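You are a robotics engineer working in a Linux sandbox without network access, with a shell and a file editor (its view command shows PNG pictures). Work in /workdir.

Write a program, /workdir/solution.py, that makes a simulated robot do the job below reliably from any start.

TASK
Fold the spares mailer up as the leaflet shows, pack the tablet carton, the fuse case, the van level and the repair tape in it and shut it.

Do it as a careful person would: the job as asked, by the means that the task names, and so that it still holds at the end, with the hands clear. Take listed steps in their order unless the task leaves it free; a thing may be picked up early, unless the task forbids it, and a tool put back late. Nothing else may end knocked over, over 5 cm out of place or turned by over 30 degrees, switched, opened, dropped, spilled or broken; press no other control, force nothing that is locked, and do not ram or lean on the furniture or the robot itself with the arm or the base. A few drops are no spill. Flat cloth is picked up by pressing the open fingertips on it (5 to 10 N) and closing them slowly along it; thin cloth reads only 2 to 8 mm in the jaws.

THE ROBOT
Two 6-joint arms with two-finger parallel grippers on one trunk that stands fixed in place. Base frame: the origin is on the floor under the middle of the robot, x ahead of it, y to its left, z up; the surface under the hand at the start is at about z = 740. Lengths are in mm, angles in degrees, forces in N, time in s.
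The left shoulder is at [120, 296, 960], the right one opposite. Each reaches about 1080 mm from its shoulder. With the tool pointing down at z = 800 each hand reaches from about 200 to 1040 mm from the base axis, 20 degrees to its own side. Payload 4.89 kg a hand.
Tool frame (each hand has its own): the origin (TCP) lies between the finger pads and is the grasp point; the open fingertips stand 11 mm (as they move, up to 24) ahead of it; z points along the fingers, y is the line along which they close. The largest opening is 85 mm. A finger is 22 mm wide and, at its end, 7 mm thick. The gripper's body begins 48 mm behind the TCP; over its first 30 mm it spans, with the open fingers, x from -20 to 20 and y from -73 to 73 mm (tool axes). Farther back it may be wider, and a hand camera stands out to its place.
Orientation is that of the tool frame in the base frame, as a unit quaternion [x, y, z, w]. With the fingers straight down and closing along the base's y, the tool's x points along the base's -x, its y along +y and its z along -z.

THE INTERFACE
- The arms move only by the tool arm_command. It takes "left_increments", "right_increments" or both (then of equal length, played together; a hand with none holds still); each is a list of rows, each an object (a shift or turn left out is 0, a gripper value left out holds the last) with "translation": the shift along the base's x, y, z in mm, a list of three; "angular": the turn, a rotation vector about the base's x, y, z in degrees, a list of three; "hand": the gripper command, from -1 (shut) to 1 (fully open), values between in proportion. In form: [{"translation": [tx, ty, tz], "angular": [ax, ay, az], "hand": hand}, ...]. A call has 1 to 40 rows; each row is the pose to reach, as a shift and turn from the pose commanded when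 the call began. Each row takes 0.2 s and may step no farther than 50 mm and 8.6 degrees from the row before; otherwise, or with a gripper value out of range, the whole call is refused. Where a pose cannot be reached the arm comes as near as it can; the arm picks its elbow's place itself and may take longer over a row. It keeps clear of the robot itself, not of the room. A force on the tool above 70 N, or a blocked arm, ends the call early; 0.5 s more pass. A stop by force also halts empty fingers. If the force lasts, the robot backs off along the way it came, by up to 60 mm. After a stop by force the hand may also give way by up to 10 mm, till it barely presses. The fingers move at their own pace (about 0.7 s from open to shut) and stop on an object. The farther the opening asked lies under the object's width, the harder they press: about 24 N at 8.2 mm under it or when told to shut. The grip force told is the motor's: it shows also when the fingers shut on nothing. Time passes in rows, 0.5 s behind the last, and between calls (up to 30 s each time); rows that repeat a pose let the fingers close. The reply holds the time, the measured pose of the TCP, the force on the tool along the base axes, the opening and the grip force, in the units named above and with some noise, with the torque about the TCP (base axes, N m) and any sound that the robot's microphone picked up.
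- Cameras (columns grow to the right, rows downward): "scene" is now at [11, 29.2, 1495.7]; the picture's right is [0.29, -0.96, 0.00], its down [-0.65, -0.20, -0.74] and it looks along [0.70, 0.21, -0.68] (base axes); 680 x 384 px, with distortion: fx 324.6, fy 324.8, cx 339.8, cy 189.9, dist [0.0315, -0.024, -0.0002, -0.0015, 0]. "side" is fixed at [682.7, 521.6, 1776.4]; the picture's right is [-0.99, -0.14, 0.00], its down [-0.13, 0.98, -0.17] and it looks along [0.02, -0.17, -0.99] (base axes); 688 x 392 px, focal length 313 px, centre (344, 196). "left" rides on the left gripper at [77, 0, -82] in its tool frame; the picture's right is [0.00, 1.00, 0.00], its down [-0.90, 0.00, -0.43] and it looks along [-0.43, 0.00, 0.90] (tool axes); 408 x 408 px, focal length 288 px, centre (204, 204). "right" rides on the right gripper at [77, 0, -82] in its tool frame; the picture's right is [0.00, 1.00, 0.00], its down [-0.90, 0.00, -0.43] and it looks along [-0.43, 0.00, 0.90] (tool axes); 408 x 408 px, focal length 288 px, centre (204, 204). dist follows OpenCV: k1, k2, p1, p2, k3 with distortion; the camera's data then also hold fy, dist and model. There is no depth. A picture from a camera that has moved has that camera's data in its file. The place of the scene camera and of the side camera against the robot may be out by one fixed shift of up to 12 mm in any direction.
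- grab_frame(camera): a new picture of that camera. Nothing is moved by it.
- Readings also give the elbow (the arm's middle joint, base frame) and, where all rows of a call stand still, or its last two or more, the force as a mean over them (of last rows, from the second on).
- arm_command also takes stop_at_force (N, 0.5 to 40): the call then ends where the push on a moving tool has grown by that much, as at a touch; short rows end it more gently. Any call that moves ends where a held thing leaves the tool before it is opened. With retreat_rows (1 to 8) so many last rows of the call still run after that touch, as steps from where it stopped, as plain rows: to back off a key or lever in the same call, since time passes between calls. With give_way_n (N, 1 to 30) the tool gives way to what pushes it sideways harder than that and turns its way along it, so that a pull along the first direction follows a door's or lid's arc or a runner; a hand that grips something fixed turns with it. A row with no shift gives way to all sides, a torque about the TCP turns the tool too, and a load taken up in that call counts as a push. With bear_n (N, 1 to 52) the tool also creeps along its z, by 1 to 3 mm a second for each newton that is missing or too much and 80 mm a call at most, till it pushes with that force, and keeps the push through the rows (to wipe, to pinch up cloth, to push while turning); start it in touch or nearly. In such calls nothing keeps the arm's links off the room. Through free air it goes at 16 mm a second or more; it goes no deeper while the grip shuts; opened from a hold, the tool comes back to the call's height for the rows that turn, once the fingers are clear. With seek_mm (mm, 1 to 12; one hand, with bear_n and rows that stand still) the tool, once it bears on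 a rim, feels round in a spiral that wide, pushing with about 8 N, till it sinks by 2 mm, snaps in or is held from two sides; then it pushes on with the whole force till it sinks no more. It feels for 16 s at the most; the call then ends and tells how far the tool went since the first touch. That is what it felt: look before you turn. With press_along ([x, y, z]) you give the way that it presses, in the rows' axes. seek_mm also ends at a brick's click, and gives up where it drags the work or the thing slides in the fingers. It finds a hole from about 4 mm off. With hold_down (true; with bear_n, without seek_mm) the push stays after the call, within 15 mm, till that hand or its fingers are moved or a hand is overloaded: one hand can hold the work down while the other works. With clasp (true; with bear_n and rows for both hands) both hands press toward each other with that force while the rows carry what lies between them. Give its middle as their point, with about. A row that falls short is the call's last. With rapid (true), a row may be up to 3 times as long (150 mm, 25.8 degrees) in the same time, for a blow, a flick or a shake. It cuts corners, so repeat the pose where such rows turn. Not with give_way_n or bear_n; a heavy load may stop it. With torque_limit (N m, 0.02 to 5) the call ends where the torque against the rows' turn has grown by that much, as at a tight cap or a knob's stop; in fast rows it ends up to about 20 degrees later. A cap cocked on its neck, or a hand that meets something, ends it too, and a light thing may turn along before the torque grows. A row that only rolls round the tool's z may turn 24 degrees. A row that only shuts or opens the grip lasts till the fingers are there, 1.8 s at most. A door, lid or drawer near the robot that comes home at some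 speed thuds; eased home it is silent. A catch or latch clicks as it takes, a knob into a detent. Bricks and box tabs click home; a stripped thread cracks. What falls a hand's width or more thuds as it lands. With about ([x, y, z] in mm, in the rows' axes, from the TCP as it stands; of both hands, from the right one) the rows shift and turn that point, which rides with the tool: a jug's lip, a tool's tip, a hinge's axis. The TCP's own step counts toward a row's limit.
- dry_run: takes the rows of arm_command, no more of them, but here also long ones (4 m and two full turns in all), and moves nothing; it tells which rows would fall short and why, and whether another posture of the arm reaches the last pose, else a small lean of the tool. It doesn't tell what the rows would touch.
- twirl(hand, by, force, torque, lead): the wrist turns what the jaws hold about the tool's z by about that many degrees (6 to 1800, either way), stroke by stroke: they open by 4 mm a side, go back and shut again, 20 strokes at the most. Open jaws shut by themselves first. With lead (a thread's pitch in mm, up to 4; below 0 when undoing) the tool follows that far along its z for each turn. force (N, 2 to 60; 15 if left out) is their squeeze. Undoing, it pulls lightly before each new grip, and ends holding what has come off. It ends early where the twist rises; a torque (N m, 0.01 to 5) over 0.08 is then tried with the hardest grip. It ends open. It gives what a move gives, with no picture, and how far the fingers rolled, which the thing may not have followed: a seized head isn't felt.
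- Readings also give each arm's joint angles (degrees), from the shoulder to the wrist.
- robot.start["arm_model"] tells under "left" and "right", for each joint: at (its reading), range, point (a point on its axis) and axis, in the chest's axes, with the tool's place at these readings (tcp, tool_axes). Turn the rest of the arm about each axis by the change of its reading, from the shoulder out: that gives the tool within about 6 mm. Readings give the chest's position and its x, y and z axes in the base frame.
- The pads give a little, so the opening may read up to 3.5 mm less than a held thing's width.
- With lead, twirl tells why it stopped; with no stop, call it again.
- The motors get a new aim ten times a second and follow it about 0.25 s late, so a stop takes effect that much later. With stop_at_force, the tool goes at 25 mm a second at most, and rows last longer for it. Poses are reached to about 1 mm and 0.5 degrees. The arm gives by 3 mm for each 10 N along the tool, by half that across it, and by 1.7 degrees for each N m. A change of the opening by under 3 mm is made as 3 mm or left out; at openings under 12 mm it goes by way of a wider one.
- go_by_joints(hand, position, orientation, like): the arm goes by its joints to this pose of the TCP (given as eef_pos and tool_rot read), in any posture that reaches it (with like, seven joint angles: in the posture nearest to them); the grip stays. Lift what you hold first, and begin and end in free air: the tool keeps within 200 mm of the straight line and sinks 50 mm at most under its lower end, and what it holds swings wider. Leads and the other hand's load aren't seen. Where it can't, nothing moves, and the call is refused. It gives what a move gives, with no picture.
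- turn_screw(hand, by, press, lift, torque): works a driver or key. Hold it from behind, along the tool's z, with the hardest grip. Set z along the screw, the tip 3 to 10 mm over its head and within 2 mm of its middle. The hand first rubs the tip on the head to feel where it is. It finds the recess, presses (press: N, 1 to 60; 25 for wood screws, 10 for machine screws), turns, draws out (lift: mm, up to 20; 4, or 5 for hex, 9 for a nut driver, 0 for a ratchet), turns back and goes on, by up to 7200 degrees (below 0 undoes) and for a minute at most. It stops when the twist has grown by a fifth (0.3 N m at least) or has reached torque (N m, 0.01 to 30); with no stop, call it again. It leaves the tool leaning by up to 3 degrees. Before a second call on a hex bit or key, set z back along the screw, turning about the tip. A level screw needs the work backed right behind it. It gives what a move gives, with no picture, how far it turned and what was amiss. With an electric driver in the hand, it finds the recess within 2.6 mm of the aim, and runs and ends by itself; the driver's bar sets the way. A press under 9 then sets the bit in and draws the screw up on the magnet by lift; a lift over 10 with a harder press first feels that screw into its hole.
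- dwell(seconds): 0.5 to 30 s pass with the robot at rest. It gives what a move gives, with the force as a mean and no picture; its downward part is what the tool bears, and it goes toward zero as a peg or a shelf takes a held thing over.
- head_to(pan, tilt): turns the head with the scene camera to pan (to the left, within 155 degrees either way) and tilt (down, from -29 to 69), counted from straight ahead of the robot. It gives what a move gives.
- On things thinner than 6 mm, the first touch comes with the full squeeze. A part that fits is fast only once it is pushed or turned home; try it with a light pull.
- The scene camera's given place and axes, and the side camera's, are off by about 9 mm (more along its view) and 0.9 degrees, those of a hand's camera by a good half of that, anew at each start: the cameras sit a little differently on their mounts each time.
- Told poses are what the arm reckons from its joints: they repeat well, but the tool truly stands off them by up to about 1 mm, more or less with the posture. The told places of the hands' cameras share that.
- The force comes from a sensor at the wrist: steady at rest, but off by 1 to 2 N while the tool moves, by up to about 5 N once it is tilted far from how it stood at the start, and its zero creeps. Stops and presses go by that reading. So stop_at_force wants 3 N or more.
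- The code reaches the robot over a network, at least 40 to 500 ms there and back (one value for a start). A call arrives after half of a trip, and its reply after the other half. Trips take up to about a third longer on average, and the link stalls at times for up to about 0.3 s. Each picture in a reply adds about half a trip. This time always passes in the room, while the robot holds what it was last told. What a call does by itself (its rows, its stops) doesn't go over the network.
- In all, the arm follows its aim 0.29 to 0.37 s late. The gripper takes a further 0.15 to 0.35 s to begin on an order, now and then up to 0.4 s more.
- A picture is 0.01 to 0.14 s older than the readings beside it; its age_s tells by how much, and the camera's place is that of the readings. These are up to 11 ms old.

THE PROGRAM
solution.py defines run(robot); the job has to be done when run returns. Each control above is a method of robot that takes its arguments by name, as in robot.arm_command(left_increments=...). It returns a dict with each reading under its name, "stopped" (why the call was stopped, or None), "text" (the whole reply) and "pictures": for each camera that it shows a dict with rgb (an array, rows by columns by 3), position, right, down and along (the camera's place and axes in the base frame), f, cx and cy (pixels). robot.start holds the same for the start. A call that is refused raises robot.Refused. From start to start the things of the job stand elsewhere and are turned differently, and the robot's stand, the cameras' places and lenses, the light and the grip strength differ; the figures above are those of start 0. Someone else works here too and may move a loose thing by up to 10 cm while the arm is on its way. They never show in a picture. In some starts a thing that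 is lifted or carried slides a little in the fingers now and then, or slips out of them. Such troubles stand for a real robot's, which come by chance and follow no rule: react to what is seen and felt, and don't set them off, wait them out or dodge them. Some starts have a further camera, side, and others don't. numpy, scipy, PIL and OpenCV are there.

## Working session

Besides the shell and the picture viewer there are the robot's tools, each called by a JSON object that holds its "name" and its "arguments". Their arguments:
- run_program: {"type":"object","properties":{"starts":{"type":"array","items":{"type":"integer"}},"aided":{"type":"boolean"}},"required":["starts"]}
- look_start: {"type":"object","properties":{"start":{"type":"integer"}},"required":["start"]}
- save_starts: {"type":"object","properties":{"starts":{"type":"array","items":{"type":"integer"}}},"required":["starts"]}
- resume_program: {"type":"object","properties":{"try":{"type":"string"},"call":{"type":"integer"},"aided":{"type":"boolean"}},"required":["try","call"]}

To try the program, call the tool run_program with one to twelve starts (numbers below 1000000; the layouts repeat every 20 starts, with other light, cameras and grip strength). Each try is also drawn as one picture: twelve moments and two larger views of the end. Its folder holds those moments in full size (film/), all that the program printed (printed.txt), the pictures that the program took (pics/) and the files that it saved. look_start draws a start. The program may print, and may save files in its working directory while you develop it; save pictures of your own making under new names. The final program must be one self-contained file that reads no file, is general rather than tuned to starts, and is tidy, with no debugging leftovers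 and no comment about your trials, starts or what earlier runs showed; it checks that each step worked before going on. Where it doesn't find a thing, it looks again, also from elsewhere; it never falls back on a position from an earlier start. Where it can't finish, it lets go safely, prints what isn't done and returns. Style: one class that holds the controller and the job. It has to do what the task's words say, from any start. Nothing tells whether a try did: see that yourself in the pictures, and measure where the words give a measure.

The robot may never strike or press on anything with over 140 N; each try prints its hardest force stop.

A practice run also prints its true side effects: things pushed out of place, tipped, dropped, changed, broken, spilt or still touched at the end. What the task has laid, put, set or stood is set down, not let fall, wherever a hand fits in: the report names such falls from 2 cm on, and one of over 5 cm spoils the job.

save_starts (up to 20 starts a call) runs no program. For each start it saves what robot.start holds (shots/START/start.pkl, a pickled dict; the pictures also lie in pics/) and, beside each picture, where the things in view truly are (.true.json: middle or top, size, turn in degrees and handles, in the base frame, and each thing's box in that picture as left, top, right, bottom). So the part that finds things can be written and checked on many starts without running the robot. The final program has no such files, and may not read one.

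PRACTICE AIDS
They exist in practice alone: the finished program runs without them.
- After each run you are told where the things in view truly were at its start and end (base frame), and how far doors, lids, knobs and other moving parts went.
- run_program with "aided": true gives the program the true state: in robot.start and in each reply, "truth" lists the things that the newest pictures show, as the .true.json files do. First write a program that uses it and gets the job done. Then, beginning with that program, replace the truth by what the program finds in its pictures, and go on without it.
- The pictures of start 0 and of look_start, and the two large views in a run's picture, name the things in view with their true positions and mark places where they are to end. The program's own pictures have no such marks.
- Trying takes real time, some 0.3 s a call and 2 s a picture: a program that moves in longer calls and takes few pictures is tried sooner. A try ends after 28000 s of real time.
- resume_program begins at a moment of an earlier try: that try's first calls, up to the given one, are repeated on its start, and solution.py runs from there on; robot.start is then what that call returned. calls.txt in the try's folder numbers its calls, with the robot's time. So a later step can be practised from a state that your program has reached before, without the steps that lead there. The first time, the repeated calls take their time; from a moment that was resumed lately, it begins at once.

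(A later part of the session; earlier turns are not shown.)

View /tmp/m2.png

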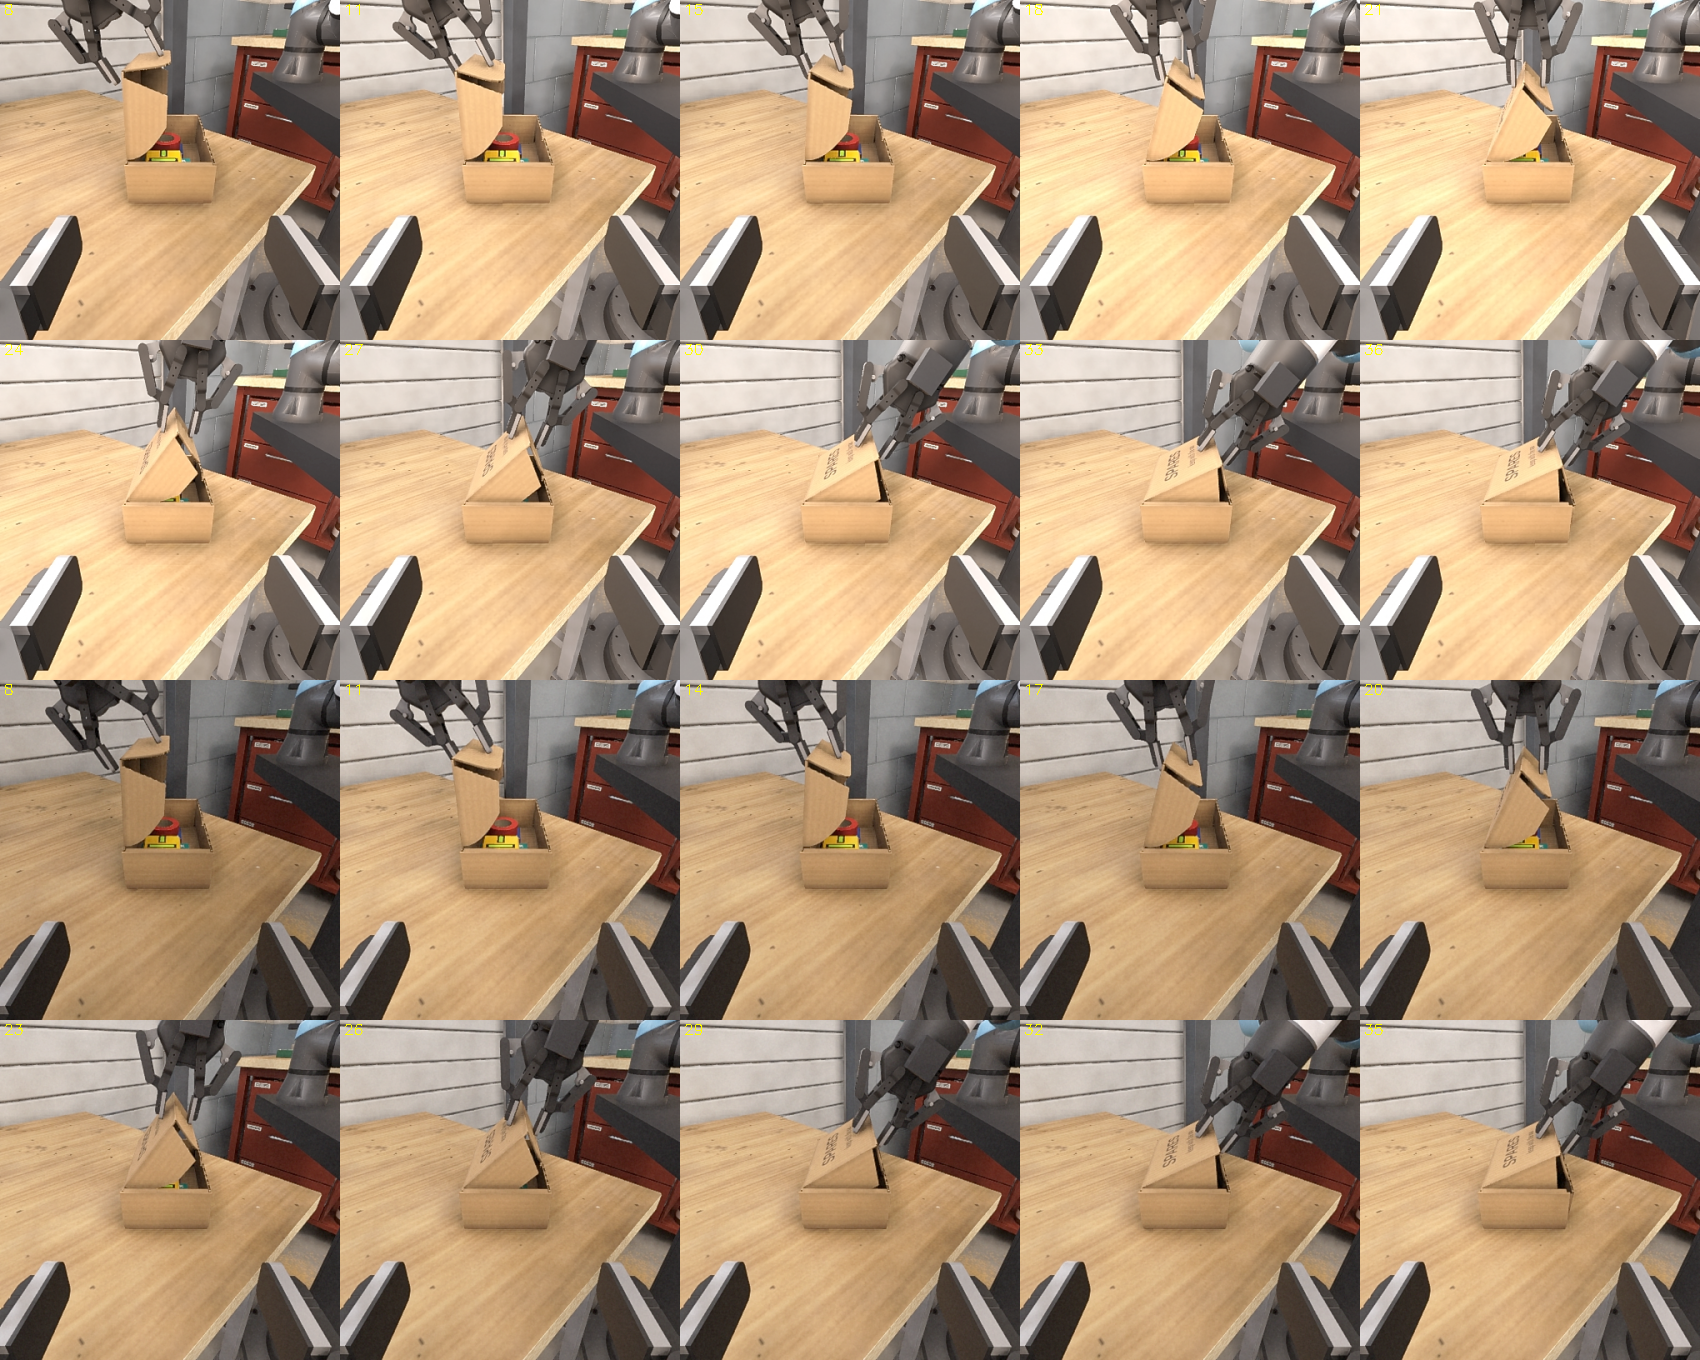

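```bash
cd /workdir/src; wc -l *.py; cat f_shut.py; cat /tmp/c1.py
```

```text
  350 a_head.py
  147 b_motion.py
  330 c_see.py
  247 d_items.py
   85 dev.py
  325 e_fold.py
  154 f_shut.py
 1638 total
    # ------------------------------------------------------------------ shutting

    def fold_tuck_flap(self):
        """The left hand holds the lid by its edge while the right one sweeps the tuck flap past square."""
        def on_lid(back, pace=FAST):
            return drawn_back(self.tip((-77, LID_PLANE, 106), (cosd(25), 0, -sind(25)), UP, 60.0, pace), back)

        def on_flap(angle, pace=SLOW):
            y, z = 40 * vec(-sind(angle), cosd(angle)) + 1.5 * vec(cosd(angle), sind(angle))
            y += np.interp(angle, (0, 50, 75, 105), (12, 7, 7, -7))
            return self.tip((-35, LID_PLANE + y, 169.2 + z), -UP, (1, 0, 0), pace=pace)

        self.locate(-1)
        self.go("left", self.leaning(-1, (-200, 0, 210), 45, 60.0), on_lid(100), on_lid(100), on_lid(0, BRISK))
        self.pinch("left", "lid")
        self.locate(1)
        for deepest in (108, 116, 124):
            start = on_flap(-20, BRISK)
            self.go("right", self.leaning(1, (60, -20, 270), 0, x=(1, -1, 0)), *[shifted(start, UP * 55, pace=FAST)] * 3,
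                    start, *map(on_flap, np.linspace(-20, deepest, 15)))
            self.wait(4)
            self.go("right", on_flap(85), on_flap(60), shifted(on_flap(60), UP * 70, pace=BRISK), self.leaning(1, (60, -20, 270), 0, x=(1, -1, 0)))
            self.check_pinch("left", "lid")
            self.angles["tuck"] = 56.0
            self.locate(1, self.top_view(1))
            self.angles["tuck"] = self.crease_angle("tuck", 0, 90)
            if self.angles["tuck"] > 44:
                self.let_go(-1)
                return
        raise RuntimeError("the tuck flap will not stay bent")

    def crease_wing(self, side, deepest):
        """Folds a wing of the upright lid forward with one finger, and then squeezes it toward the lid."""
        flat = vec(side, 0, 0)
        z, x = unit(-flat - UP), unit(UP - flat)

        def at(angle, pace):
            clear = 1.5 + max(13.5 * cosd(angle) - 7 * sind(angle), 6.3 * cosd(angle), 0)
            ahead, out = 30 * sind(angle) - clear * cosd(angle), 30 * cosd(angle) + clear * sind(angle)
            gap = max(ahead + np.interp(angle, (110, 145), (17, 1.5)), 14 if angle < 90 else 0)
            return self.open_tips(vec(side * (87 + out), LID_PLANE - ahead + gap / 2, 106) - x * 11, z, x, gap, pace)

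        start = at(-30, BRISK)
        self.go(HAND[side], self.leaning(side, (side * 200, 30, 190), 45, x=x), *[drawn_back(start, 70, pace=FAST)] * 3,
                start, *[at(angle, SLOW) for angle in np.linspace(-30, deepest, 20)])
        self.wait(4)
        back = [at(angle, BRISK) for angle in np.arange(deepest - 18, deepest / 2, -18)]
        self.go(HAND[side], *back, drawn_back(back[-1], 60, pace=BRISK), self.lookout(side))

    def fold_wing(self, side):
        """The other hand holds the front wall while this one creases a wing of the lid till it stays square."""
        wing = HAND[side] + " wing"
        self.pinch_front_wall(-side, 30.0, 5, 31)
        self.go(HAND[-side], shifted(self.aim[HAND[-side]], -UP * 4, pace=SLOW))
        self.locate(side)
        for deepest in (160, 164, 168):
            self.crease_wing(side, deepest)
            self.angles[wing] = 90.0
            self.locate(side, self.top_view(side))
            if self.crease_angle(wing, 0, 120) >= 80:
                self.let_go(-side)
                return
        raise RuntimeError(f"the {wing} will not stay in")

    def lid_pose(self, elevation, lean, gap, pace=SLOW):
        """The right hand with one finger on the lid, near its edge, and the other before the tuck flap."""
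        outward, normal = vec(0, -cosd(elevation), sind(elevation)), vec(0, sind(elevation), cosd(elevation))
        touch = vec(0, 59, 59.8) + 84 * outward + 1.5 * normal
        middle = touch - gap / 2 * vec(0, cosd(lean), sind(lean))
        return self.open_tips(middle, (0, sind(lean), -cosd(lean)), (1, 0, 0), gap, pace)

    def measure_lid(self, view):
        """Measures the lid's angle, beginning with whichever fits best of a few, from upright to shut."""
        self.locate(1, view, [{"lid": lid, "tuck": tuck} for lid, tuck in ((0, 58), (28, 62), (54, 66), (72, 88), (90, 88))])
        # The rim of the open tray looks much like a shut lid, but the contents show.
        if self.angles["lid"] > 60 and any(map(self.lies_in_mailer, ITEMS)):
            self.angles.update(lid=0, tuck=58)
        self.angles["lid"] = self.crease_angle("lid", max(0, self.angles["lid"] - 16), min(94, self.angles["lid"] + 16))

    def shut_lid(self):
        """Brings the lid down with the tuck flap held in, so that it passes behind the front wall."""
        self.park("left")
        if self.angles["lid"]:
            self.measure_lid(self.lookout(1))
        else:
            self.locate(1)
        start, self.angles["lid"] = 90 - self.angles["lid"], 90.0
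        if 25 < start < 70:
            # Under a lid that is partly down, a push on the flap would slide the mailer back.
            backstop = self.tip((-10, 68, 35), (1, -1, -1.9), (-1, 0, 0), pace=SLOW)
            self.travel("left", shifted(backstop, self.along(-30, 45, 50), pace=FAST))
            self.go("left", shifted(backstop, self.along(0, 12, 0), pace=BRISK), backstop)
        self.go("right", self.leaning(1, (120, 40, 260), 20, x=(1, 0, 0)))
        if start > 25:
            wide = shifted(self.lid_pose(start + 2, 60 - start, 66.0, BRISK), self.along(0, 10 * sind(start), 10 * cosd(start) - 3))
            self.go("right", *[drawn_back(wide, 70, pace=FAST)] * 3, wide, wide, *[self.lid_pose(start, 62 - start, 34.0)] * 3,
                    *[self.lid_pose(e, min(62 - e, 22 + e / 2), 34.0) for e in np.arange(start, 14, -2)])
            self.go("right", *[self.lid_pose(15, lean, gap) for lean, gap in np.linspace((30, 34), (0, 66), 9)])
        else:
            self.go("right", *[self.lid_pose(start + 15, 0, 66.0, FAST)] * 2)
        self.go("right", *[self.lid_pose(e, 0, 66.0, 5.0) for e in (14, 8, 3)])
        self.go("right", shifted(self.aim["right"], -UP * 12, pace=3.0), stop_at_force=15)
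        self.wait(3)
        self.go("right", shifted(self.aim["right"], UP * 30, pace=SLOW), self.lookout(1))
        self.park("left")
        self.wait(3)
        for view in (self.lookout, self.top_view):
            self.measure_lid(view(1))
            if self.angles["lid"] < 86:
                raise RuntimeError("the lid will not stay shut")

    def shut(self):
        self.insist(self.fold_tuck_flap)
        for side in (-1, 1):
            self.insist(self.fold_wing, side, tries=2)
        self.insist(self.shut_lid)

    # ------------------------------------------------------------------ the job

    def free_hands(self):
        for hand in SIDE:
            with suppress(RuntimeError):
                self.back_off(hand)

    def insist(self, step, *arguments, tries=4):
        """Runs a step; after a mishap both hands let go and the step begins anew."""
        for _ in range(tries - 1):
            try:
                return step(*arguments)
            except RuntimeError as mishap:
                print(f"Trying again: {mishap}.")
                self.free_hands()
        return step(*arguments)

    def run(self):
        stages = [("finding the things", self.survey), ("folding the mailer", self.fold),
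                  ("packing it", self.pack), ("shutting it", self.shut)]
        try:
            while stages:
                stages[0][1]()
                del stages[0]
            print("The mailer is folded, packed and shut.")
        except (RuntimeError, self.robot.Refused) as mishap:
            print(f"Stopped: {mishap}.  Not done: {', '.join(name for name, _ in stages)}.")
        try:
            self.free_hands()
            for hand in SIDE:
                self.park(hand)
        except (RuntimeError, self.robot.Refused) as mishap:
            print(f"The hands could not be drawn back all the way: {mishap}.")


def run(robot):
    MailerJob(robot).run()
self=j
start=90
def look(tag):
    j.picture('scene'); j.picture('left')
    t=j.robot.tr
    print(j.tag(),tag,{k:round(t[k]['now'],1) for k in('lid','tuck','back','front','left wing','right wing') if k in t},t['spares mailer']['tilt'],j.local(vec(*t['spares mailer']['centre'])),j.hands(),j.readings['right_grasp_force'])
j.locate(1)
j.go('left', j.tip((-270,0,130),(1,0,-0.1),(0,0,1),OPEN))
j.angles["lid"]=90.0
self.go("right", self.leaning(1, (120, 40, 260), 20, x=(1, 0, 0)))
wide = shifted(self.lid_pose(start + 2, 60 - start, 66.0, BRISK), self.along(0, 10 * sind(start), 10 * cosd(start) - 3))
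self.go("right", *[drawn_back(wide, 70, pace=FAST)] * 3, wide, wide); look('wide')
self.go('right', *[self.lid_pose(start, 62 - start, 34.0)] * 3); look('shut')
E=np.arange(start, 14, -2)
for k in range(0,len(E),5):
    self.go('right',*[self.lid_pose(e, min(62 - e, 22 + e / 2), 34.0) for e in E[k:k+5]]); look(E[k:k+5][-1])
```

```bash
cd /workdir/src; cat a_head.py b_motion.py
```

```text
"""Folds a card mailer, packs four spares in it and shuts it, with two arms.

Lengths are in mm and angles in degrees.  The mailer's own frame lies on the table under the
middle of its base: x to the right, y toward the lid, z up.  `side` is +1 for its right and -1
for its left; at the place of work each hand serves its own side.

Every step checks itself and raises RuntimeError after a mishap; it is then begun anew.
"""
import re
from collections import namedtuple
from contextlib import suppress
from itertools import combinations, product

import cv2
import numpy as np
from scipy import ndimage, optimize
from scipy.spatial import cKDTree
from scipy.spatial.transform import Rotation

TABLE = 740.0
CARD = 3.0
UP = np.array([0.0, 0.0, 1.0])
HAND = {1: "right", -1: "left"}
SIDE = {"right": 1, "left": -1}
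ARM_AXIS = {"left": np.array([60.0, 420.0]), "right": np.array([60.0, -420.0])}
SHOULDER, ARM_LINK, ARM_RADIUS = 960.0, 408.5, 45.0
# The x and z of the upper front edge of the beam that carries both arms.
BEAM_EDGE = np.array([170.0, 800.0])
PARKING = {"left": np.array([430.0, 620.0, 1030.0]), "right": np.array([420.0, -330.0, 1060.0])}
CAMERA = np.array([77.0, 0.0, -82.0])
OPEN, SHUT = 85.0, 0.0
FAST, BRISK, SLOW = 46.0, 24.0, 10.0

# In the mailer's frame: where its front wall is taken, and the plane of its upright lid.
FRONT_GRIP = np.array([-35.0, -56.5, 2.5])
LID_PLANE = 57.5
# How steeply the hand comes in to take the flat front wall, and how far its shutting jaws shove the blank.
FRONT_PITCH, FRONT_SHOVE = 30.0, 17.0
# The mailer's heading at the place of work: its front wall faces the robot.
WORK_YAW = -90.0

# Things to pack: length, width and height.
ITEMS = {
    "tablet carton": (78.0, 46.0, 19.0),
    "fuse case": (62.0, 44.0, 18.0),
    "van level": (56.0, 44.0, 16.0),
    "repair tape": (54.0, 54.0, 19.0),
}

# Where each is set down in the mailer: two layers of two, clear of the lid's flaps.
STOWAGE = {
    "tablet carton": (-32.0, 6.0, CARD),
    "fuse case": (32.0, 7.0, CARD),
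    "van level": (-32.0, 7.0, CARD + 19),
    "repair tape": (32.0, 7.0, CARD + 18),
}

# A pose of the TCP, with the opening of the jaws and the length of a row on the way there.
Pose = namedtuple("Pose", "p R gap pace", defaults=(None, FAST))
# A way to take a thing: how awkward it is, the hand's pose and the width between the pads.
Grasp = namedtuple("Grasp", "cost pose span")


def vec(*values):
    return np.array(values, float)


def unit(v):
    return np.asarray(v, float) / np.linalg.norm(v)


def sind(angle):
    return np.sin(np.radians(angle))


def cosd(angle):
    return np.cos(np.radians(angle))


def wrap(angle, period=360.0):
    return (angle + period / 2) % period - period / 2


def bearing(v):
    return np.degrees(np.arctan2(v[1], v[0]))


def heading(angle):
    return vec(cosd(angle), sind(angle), 0)


def turn(axis, angle):
    return Rotation.from_rotvec(unit(axis) * np.radians(angle)).as_matrix()


def axes(z, x):
    """The tool orientation with this z axis and an x axis as near as can be to `x`."""
    z = unit(z)
    x = unit(np.asarray(x, float) - z * np.dot(x, z))
    return np.column_stack([x, np.cross(z, x), z])


def finger_length(gap):
    """How far the fingertips stand ahead of the TCP at this opening."""
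    return 24.3 - 13.3 * (gap / OPEN) ** 2.1


def shifted(pose, by, **changes):
    return pose._replace(p=pose.p + by, **changes)


def drawn_back(pose, by, **changes):
    return shifted(pose, -pose.R[:, 2] * by, **changes)


def swung(pose, pivot, axis, angle, **changes):
    rotation = turn(axis, angle)
    return pose._replace(p=pivot + rotation @ (pose.p - pivot), R=rotation @ pose.R, **changes)


def homeward(hand, point):
    """The direction from a point to the axis that this arm turns about."""
    return bearing(ARM_AXIS[hand] - point[:2])


def wrist_joints(hand, pose):
    """Where the three joints of the wrist are from the shoulder, the hand's own first."""
    wrist = pose.p - 242 * pose.R[:, 2] - vec(*ARM_AXIS[hand], SHOULDER)
    offset = np.degrees(np.arcsin(min(1, 127 / np.hypot(*wrist[:2]))))
    out = heading(bearing(wrist) - SIDE[hand] * offset)
    middle = wrist - 100 * unit(np.cross(pose.R[:, 2], np.cross(UP, out)))
    return wrist, middle, out * (middle @ out) + UP * middle[2]


def spare_reach(hand, pose):
    """How far the arm is from being stretched straight, folded right up or on the robot's own beam in this pose."""
    joint = wrist_joints(hand, pose)[2]
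    stretch = np.linalg.norm(joint)
    over_beam = np.linalg.norm(np.maximum(0, vec(ARM_AXIS[hand][0], SHOULDER) + joint[::2] - BEAM_EDGE))
    return min(2 * ARM_LINK - stretch, stretch - 160, over_beam - 63)


def skeleton(hand, pose):
    """Points along the hand, its camera, the wrist and the forearm."""
    *joints, last = wrist_joints(hand, pose)
    elbow = last / 2 + axes(last, UP)[:, 0] * np.sqrt(max(0, ARM_LINK ** 2 - last @ last / 4))
    chain = [pose.p + pose.R @ point for point in ((0, 0, -40), (55, 0, -90), (0, 0, -120))]
    chain += [vec(*ARM_AXIS[hand], SHOULDER) + joint for joint in (*joints, last, elbow)]
    return np.vstack([np.linspace(a, b, 8) for a, b in zip(chain, chain[1:])])


def overlook(point, height, azimuth):
    """A pose with the tool straight down and the hand's camera, from this direction, on a point of the table."""
    out = heading(azimuth)
    return Pose(point + UP * height + out * (0.477 * (height + 82) - 77), axes(-UP, out), OPEN)


def fingertip_on(hand, point, lean):
    """A pose with the shut fingertips on a point, and the hand leaning back toward its arm."""
    home = heading(homeward(hand, point))
    rotation = axes(-home * sind(lean) - UP * cosd(lean), home)
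    return Pose(point - rotation @ (11, 0, finger_length(SHUT)), rotation, SHUT)


def die_cut():
    """The blank's panels: parent, a point on the hinge, the outward direction and the outline."""
    def both(half):
        return half + [(-x, y) for x, y in reversed(half)]

    panels = {
        "base": (None, (0, 0), (0, 0), both([(98.2, -56.5), (98.2, 56.5)])),
        "front": ("base", (0, -56.5), (0, -1), both([(95, -56.5), (95, -114.5)])),
        "back": ("base", (0, 56.5), (0, 1), both([(95, 56.5), (95, 114.8)])),
        "lid": ("back", (0, 114.8), (0, 1), both([(87, 114.8), (87, 224.2)])),
        "tuck": ("lid", (0, 224.2), (0, 1), both([(84, 224.2), (84, 255), (78, 270), (64, 276)])),
    }
    ear = [(95, 59.5), (145, 59.5), (145, 100), (122, 113), (95, 113)]
    wing = [(87, 118), (103, 123), (118, 138), (135, 166), (135, 206), (87, 218)]
    for side, hand in HAND.items():
        for name, parent, outline in (
            ("front ear", "front", [(x, -y) for x, y in ear]),
            ("back ear", "back", ear),
            ("outer wall", "base", [(98.2, -58), (156.3, -58), (156.3, 58), (98.2, 58)]),
            ("wall top", hand + " outer wall", [(156.3, -55), (163.1, -55), (163.1, 55), (156.3, 55)]),
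            ("inner wall", hand + " wall top", [(163.1, -54), (220, -52), (220, 52), (163.1, 54)]),
            ("wing", "lid", wing),
        ):
            panels[f"{hand} {name}"] = (parent, (side * outline[0][0], 0), (side, 0),
                                        [(side * x, y) for x, y in outline])
    return panels


PANELS = die_cut()


def folded(angles):
    """Where each panel is when the creases stand at these angles: a rotation and a shift."""
    frames = {"base": (np.eye(3), np.zeros(3))}
    for name, (parent, hinge, out, _) in list(PANELS.items())[1:]:
        bend, pivot = turn(np.cross((*out, 0), UP), angles[name]), vec(*hinge, CARD / 2)
        rotation, shift = frames[parent]
        frames[name] = (rotation @ bend, rotation @ (pivot - bend @ pivot) + shift)
    return frames


def edge_points(name):
    """Points along a panel's edges on both faces, with their directions.  The base has four slots, too."""
    corners = np.array(PANELS[name][3], float)
    lines = [(a, b, z, 7) for a, b in zip(corners, np.roll(corners, -1, 0)) for z in (0, CARD)]
    if name == "base":
        lines += [(vec(sx * x, sy * 19), vec(sx * x, sy * 41), CARD, 2) for sx, sy, x in product(HAND, HAND, (90, 94))]
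    samples = [((*(a + (b - a) * t), z), (*unit(b - a), 0)) for a, b, z, step in lines
               for count in [max(1, round(np.linalg.norm(b - a) / step))] for t in (np.arange(count) + 0.5) / count]
    return np.array(samples).transpose(1, 0, 2)


EDGES = {name: edge_points(name) for name in PANELS}
BLANK = np.vstack([points[points[:, 2] == 0][::3] for points, _ in EDGES.values()])


def swept(places):
    """Points on the flat blank's edges at each of these places and headings."""
    return np.vstack([origin + BLANK @ turn(UP, yaw).T for origin, yaw in places])


def visible_edges(angles, eye):
    """The card's edges that can be seen from `eye`: points, directions and panels, in the mailer's frame."""
    frames = folded(angles)
    points = np.vstack([EDGES[name][0] @ R.T + p for name, (R, p) in frames.items()])
    directions = np.vstack([EDGES[name][1] @ R.T for name, (R, _) in frames.items()])
    owners = np.concatenate([[name] * len(EDGES[name][0]) for name in frames])
    shown = np.ones(len(points), bool)
    for name, (R, p) in frames.items():
        start, end = (points - p) @ R - UP * CARD / 2, (eye - p) @ R - UP * CARD / 2
        crossing = start + (end - start) * (start[:, 2] / (start[:, 2] - end[2] + 1e-9))[:, None]
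        corners = np.array(PANELS[name][3])
        sides = np.roll(corners, -1, 0) - corners
        offsets = crossing[:, None, :2] - corners
        turns = sides[:, 0] * offsets[..., 1] - sides[:, 1] * offsets[..., 0]
        shown &= ~((start[:, 2] * end[2] < 0) & ((turns > 0).all(1) | (turns < 0).all(1)))
    return points[shown], directions[shown], owners[shown]


def project(shot, points):
    """Where points show in a picture: columns, rows and whether they lie inside it."""
    view = (points - shot["position"]) @ np.array([shot["right"], shot["down"], shot["along"]]).T
    x, y = (np.clip(view[..., i] / np.maximum(view[..., 2], 1), -1.5, 1.5) for i in (0, 1))
    k1, k2, p1, p2, k3 = shot.get("dist", (0,) * 5)
    r2 = x * x + y * y
    gain = 1 + r2 * (k1 + r2 * (k2 + r2 * k3))
    x, y = x * gain + 2 * p1 * x * y + p2 * (r2 + 2 * x * x), y * gain + p1 * (r2 + 2 * y * y) + 2 * p2 * x * y
    u, v = shot["f"] * x + shot["cx"] - 0.5, shot.get("fy", shot["f"]) * y + shot["cy"] - 0.5
    rows, columns = shot["rgb"].shape[:2]
    return u.astype("f4"), v.astype("f4"), (u > 1) & (v > 1) & (u < columns - 2) & (v < rows - 2) & (r2 < 2)


def table_points(shot, pixels):
    """The points of the table top that show at these pixels of a hand's camera."""
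    slopes = (pixels + 0.5 - (shot["cx"], shot["cy"])) / shot["f"]
    rays = slopes @ np.array([shot["right"], shot["down"]]) + shot["along"]
    return shot["position"] + rays * ((TABLE - shot["position"][2]) / rays[:, 2:])


def plan_view(shot, centre, radius, cell, height=0.0):
    """A picture laid out on a level grid: its points, their colours and which are in view."""
    steps = np.arange(-radius, radius, cell)
    x, y = np.meshgrid(centre[0] + steps, centre[1] + steps, indexing="ij")
    points = np.dstack([x, y, np.full(x.shape, TABLE + height)])
    u, v, seen = project(shot, points)
    return points, cv2.remap(shot["rgb"], u, v, cv2.INTER_LINEAR).astype("f4"), seen


def remounted(shot, error):
    """A picture's data, put right for a shift and a turn of the camera on its mount."""
    frame = np.column_stack([shot["right"], shot["down"], shot["along"]])
    right, down, along = (frame @ Rotation.from_rotvec(error[3:], degrees=True).as_matrix()).T
    return {**shot, "position": shot["position"] + frame @ error[:3], "right": right, "down": down, "along": along}


def brownish(colours, seen):
    """Which pixels in view show wood or card, thin dark lines included."""
    if not seen.any():
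        return seen
    soft = cv2.GaussianBlur(colours, (0, 0), 1) + 8
    warmth = np.log(soft[..., 0] / soft[..., 2])
    return seen & ~ndimage.binary_opening(warmth < 0.4 * np.percentile(warmth[seen], 75), iterations=3)


def edge_field(colours, seen, outlines=False):
    """For each pixel the strength and the doubled direction of the edge through it, on wood and card only.

    With `outlines`, their edges against other things count as well.
    """
    logs = np.log(cv2.GaussianBlur(colours, (0, 0), 0.7) + 12)
    tint = cv2.GaussianBlur(logs[..., 1] - logs[..., 2], (0, 0), 1)
    field = sum((cv2.Sobel(layer, -1, 1, 0) + 1j * cv2.Sobel(layer, -1, 0, 1)) ** 2
                for layer in (logs.mean(2), 1.5 * tint))
    brown = brownish(colours, seen)
    inner = ndimage.binary_erosion(brown, iterations=3)
    usable = ndimage.binary_dilation(brown, iterations=3) if outlines else inner
    field = usable * field / (abs(field) + (4 * np.median(abs(field[inner])) if inner.any() else 0) + 1e-9)
    field = np.dstack([field.real, field.imag]).astype("f4")
    return (field - cv2.GaussianBlur(field, (0, 0), 12)) * usable[..., None]


def picture_edges(shot, outlines=False):
    return edge_field(shot["rgb"].astype("f4"), np.ones(shot["rgb"].shape[:2], bool), outlines)


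def edge_match(shot, field, edges, origin, yaw):
    """How well each edge point agrees with the picture, with the mailer at this place."""
    u, v, _ = project(shot, origin + np.array([edges[0], edges[0] + edges[1]]) @ turn(UP, yaw).T)
    run = u[1] - u[0] + 1j * (v[1] - v[0])
    found = cv2.remap(field, u[:1], v[:1], cv2.INTER_LINEAR)[0]
    return -((found[:, 0] + 1j * found[:, 1]) * np.conj(run / (abs(run) + 1e-9)) ** 2).real


def item_colours(name, colours, seen):
    """Which pixels may belong to a thing, and which have its telling colour, judged against the wood."""
    wood = brownish(colours, seen)
    if not wood.any():
        return wood, wood
    logs = np.log(cv2.GaussianBlur(colours, (0, 0), 0.8) + 8)
    logs -= np.median(logs[wood], axis=0)
    red, yellow, light = logs[..., 0] - logs[..., 1], logs[..., 1] - logs[..., 2], logs[..., 1]
    white = (np.hypot(red, yellow) > 0.2) & (red < 0) & (abs(yellow + 0.2) < 0.22) & (light > -0.6)
    body, key = {
        "tablet carton": (white, red < -0.38),
        "fuse case": (yellow < -0.42, yellow < -0.55),
        "van level": (yellow > 0.3, yellow > 0.5),
        "repair tape": (red > 0.25, red > 0.45),
    }[name]
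    return body & seen, body & key & seen


class MailerJob:
    def __init__(self, robot):
        self.robot = robot
        self.readings = robot.start
        self.aim = {hand: Pose(*self.measured(hand), min(OPEN, self.opening(hand))) for hand in SIDE}
        self.mount_errors = {hand: np.zeros(6) for hand in SIDE}
        self.clicks = 0
        # The table: its near corner, the ways along and in from its front edge, its depth and what stands on it.
        self.corner = self.edge = self.inward = self.depth = self.fixtures = self.workplace = None
        # The mailer: its place, its creases and the last picture it was found in.
        self.origin = self.yaw = self.view = None
        self.angles = dict.fromkeys(PANELS, 0.0)
        # The place and heading of each thing that is still to be packed.
        self.items = {}

    # ------------------------------------------------------------------ moving the arms

    def measured(self, hand):
        return (np.array(self.readings[hand + "_eef_pos"], float),
                Rotation.from_quat(self.readings[hand + "_tool_rot"]).as_matrix())

    def opening(self, hand):
        return self.readings[hand + "_grip_width"]

    def take_readings(self, reply):
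        self.readings = reply
        self.clicks += "".join(re.findall(r"heard:.*", reply["text"])).count("click")

    def wait(self, seconds):
        self.take_readings(self.robot.dwell(seconds=seconds))

    def rows(self, hand, path):
        """Cuts a path into rows that the arm accepts."""
        last, rows = self.aim[hand], []
        for pose in path:
            spin = Rotation.from_matrix(pose.R @ last.R.T).as_rotvec(degrees=True)
            count = max(np.linalg.norm(pose.p - last.p) / pose.pace, np.linalg.norm(spin) / min(8.3, pose.pace / 2.5))
            count = max(1, int(np.ceil(count - 1e-6)))
            gap = last.gap if pose.gap is None else pose.gap
            rows += [Pose(last.p + (pose.p - last.p) * t, Rotation.from_rotvec(spin * t, degrees=True).as_matrix() @ last.R, gap)
                     for t in np.arange(1, count + 1) / count]
            last = rows[-1]
        return rows

    def increments(self, hand, rows):
        start = self.aim[hand]
        return [{"translation": (row.p - start.p).round(3).tolist(),
                 "angular": Rotation.from_matrix(row.R @ start.R.T).as_rotvec(degrees=True).round(4).tolist(),
                 "hand": float(np.clip(2 * row.gap / OPEN - 1, -1, 1))} for row in rows]

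    def move(self, paths, **options):
        """Plays one path for each hand named, together.  Tells whether a touch that was asked for ended it."""
        todo = {hand: self.rows(hand, path) for hand, path in paths.items()}
        while any(todo.values()):
            count, before = min(40, max(map(len, todo.values()))), dict(self.aim)
            batch = {hand: (rows + rows[-1:] * 40)[:count] for hand, rows in todo.items() if rows}
            pinching = [hand for hand in SIDE if self.pinches(hand) and all(row.gap == SHUT for row in batch.get(hand, ()))]
            self.take_readings(self.robot.arm_command(
                **{hand + "_increments": self.increments(hand, rows) for hand, rows in batch.items()}, **options))
            stop = self.readings["stopped"] or ""
            short = re.search(r"hand out of reach.*", self.readings["text"])
            row = re.search(r"row (\d+)", stop or (short.group() if short else ""))
            done = int(np.clip(int(row.group(1)), 1, count)) if row else count
            for hand, rows in batch.items():
                self.aim[hand] = rows[done - 1]
                if stop or short or "bear_n" in options:
                    self.aim[hand] = Pose(*self.measured(hand), rows[done - 1].gap)
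                todo[hand] = self.rows(hand, (rows[done - 1:] if stop else []) + todo[hand][count:])
            if stop and "left the tool" not in stop:
                if "as much as was asked" in stop:
                    return True
                raise RuntimeError(stop)
            if stop and any(self.opening(hand) < 1.5 for hand in pinching):
                raise RuntimeError("the card slipped out of the fingers")
            if not stop and any(np.linalg.norm(self.aim[hand].p - rows[-1].p) > 25 for hand, rows in batch.items()):
                # At the end of its reach an arm may have no way out but the one that it came by.
                self.move({hand: [row._replace(gap=None) for row in [before[hand], *rows][:done][:-5:-1]]
                           for hand, rows in batch.items()})
                raise RuntimeError("a hand fell short of its aim")
        return False

    def go(self, hand, *path, **options):
        return self.move({hand: path}, **options)

    def jaws(self, hand, gap):
        self.go(hand, self.aim[hand]._replace(gap=gap))

    def pinches(self, hand):
        """Whether the shut jaws have card between them."""
        return self.aim[hand].gap == SHUT and 1.5 < self.opening(hand) < 11

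    def check_pinch(self, hand, what):
        if not self.pinches(hand):
            raise RuntimeError(f"the {hand} hand has no hold on the {what}")

    def pinch(self, hand, what):
        self.jaws(hand, SHUT)
        self.check_pinch(hand, what)

    def travel(self, hand, goal):
        """Goes up, across and down to a pose, high enough to pass over the mailer as it stands."""
        height = TABLE + (265 if self.angles["back"] else 150)
        way = []
        if np.linalg.norm((goal.p - self.aim[hand].p)[:2]) > 40:
            for pose in (self.aim[hand], goal):
                pose = shifted(pose, UP * max(0.0, height - pose.p[2]), pace=FAST)
                while spare_reach(hand, pose) < 10 and np.linalg.norm(ARM_AXIS[hand] - pose.p[:2]) > 600:
                    pose = shifted(pose, 10 * heading(homeward(hand, pose.p)))
                way += [pose, pose]
        self.go(hand, *way, goal)

    def park(self, hand):
        """Takes a hand out of the other one's way and out of the head's view."""
        if np.linalg.norm(self.aim[hand].p - PARKING[hand]) > 10:
            self.travel(hand, Pose(PARKING[hand], axes(-UP, (-1, 0, 0))))

    def back_off(self, hand):
        """Opens a hand, draws it back along its fingers and then forward, away from an upright lid."""
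        if self.aim[hand].p[2] < TABLE + 200:
            self.jaws(hand, min(OPEN, self.opening(hand) + 28))
            steep = self.aim[hand].R[2, 2] < -0.85
            path = [drawn_back(self.aim[hand], 55 if steep else 90, pace=BRISK)]
            if self.angles["back"] and abs(self.local(path[0].p)[1]) < 120:
                path.append(shifted(path[0], self.along(0, -60, 60), pace=FAST))
            self.go(hand, *path)

    # ------------------------------------------------------------------ poses on the mailer

    def along(self, *direction):
        return turn(UP, self.yaw) @ vec(*direction)

    def world(self, *point):
        return self.origin + self.along(*point)

    def local(self, points):
        return (points - self.origin) @ turn(UP, self.yaw)

    def tip(self, point, z, x, gap=SHUT, pace=FAST):
        """The pose that has the fingertips, once shut, at a point of the mailer's frame."""
        rotation = turn(UP, self.yaw) @ axes(z, x)
        return Pose(self.world(*point) - rotation[:, 2] * finger_length(SHUT), rotation, gap, pace)

    def open_tips(self, point, z, x, gap, pace=FAST):
        """The pose that has this point midway between the fingertips, as they stand at this opening."""
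        return drawn_back(self.tip(point, z, x, gap, pace), finger_length(gap) - finger_length(SHUT))

    def leaning(self, side, point, lean, gap=SHUT, pace=FAST, x=(0, -1, 0)):
        """As `tip`, with the hand leaning out toward its own side."""
        return self.tip(point, (-side * sind(lean), 0, -cosd(lean)), x, gap, pace)

    def lookout(self, side):
        """Where a hand waits, clear of the mailer and with its camera on it."""
        return self.leaning(side, (side * 110, -60, 195), 20, OPEN)

    def top_view(self, side):
        """Where a hand's camera looks down into the mailer and on the lid's flaps."""
        return self.leaning(side, (side * 85, 10, 280), 8, OPEN)

    def let_go(self, side):
        self.back_off(HAND[side])
        self.go(HAND[side], self.lookout(side))
```

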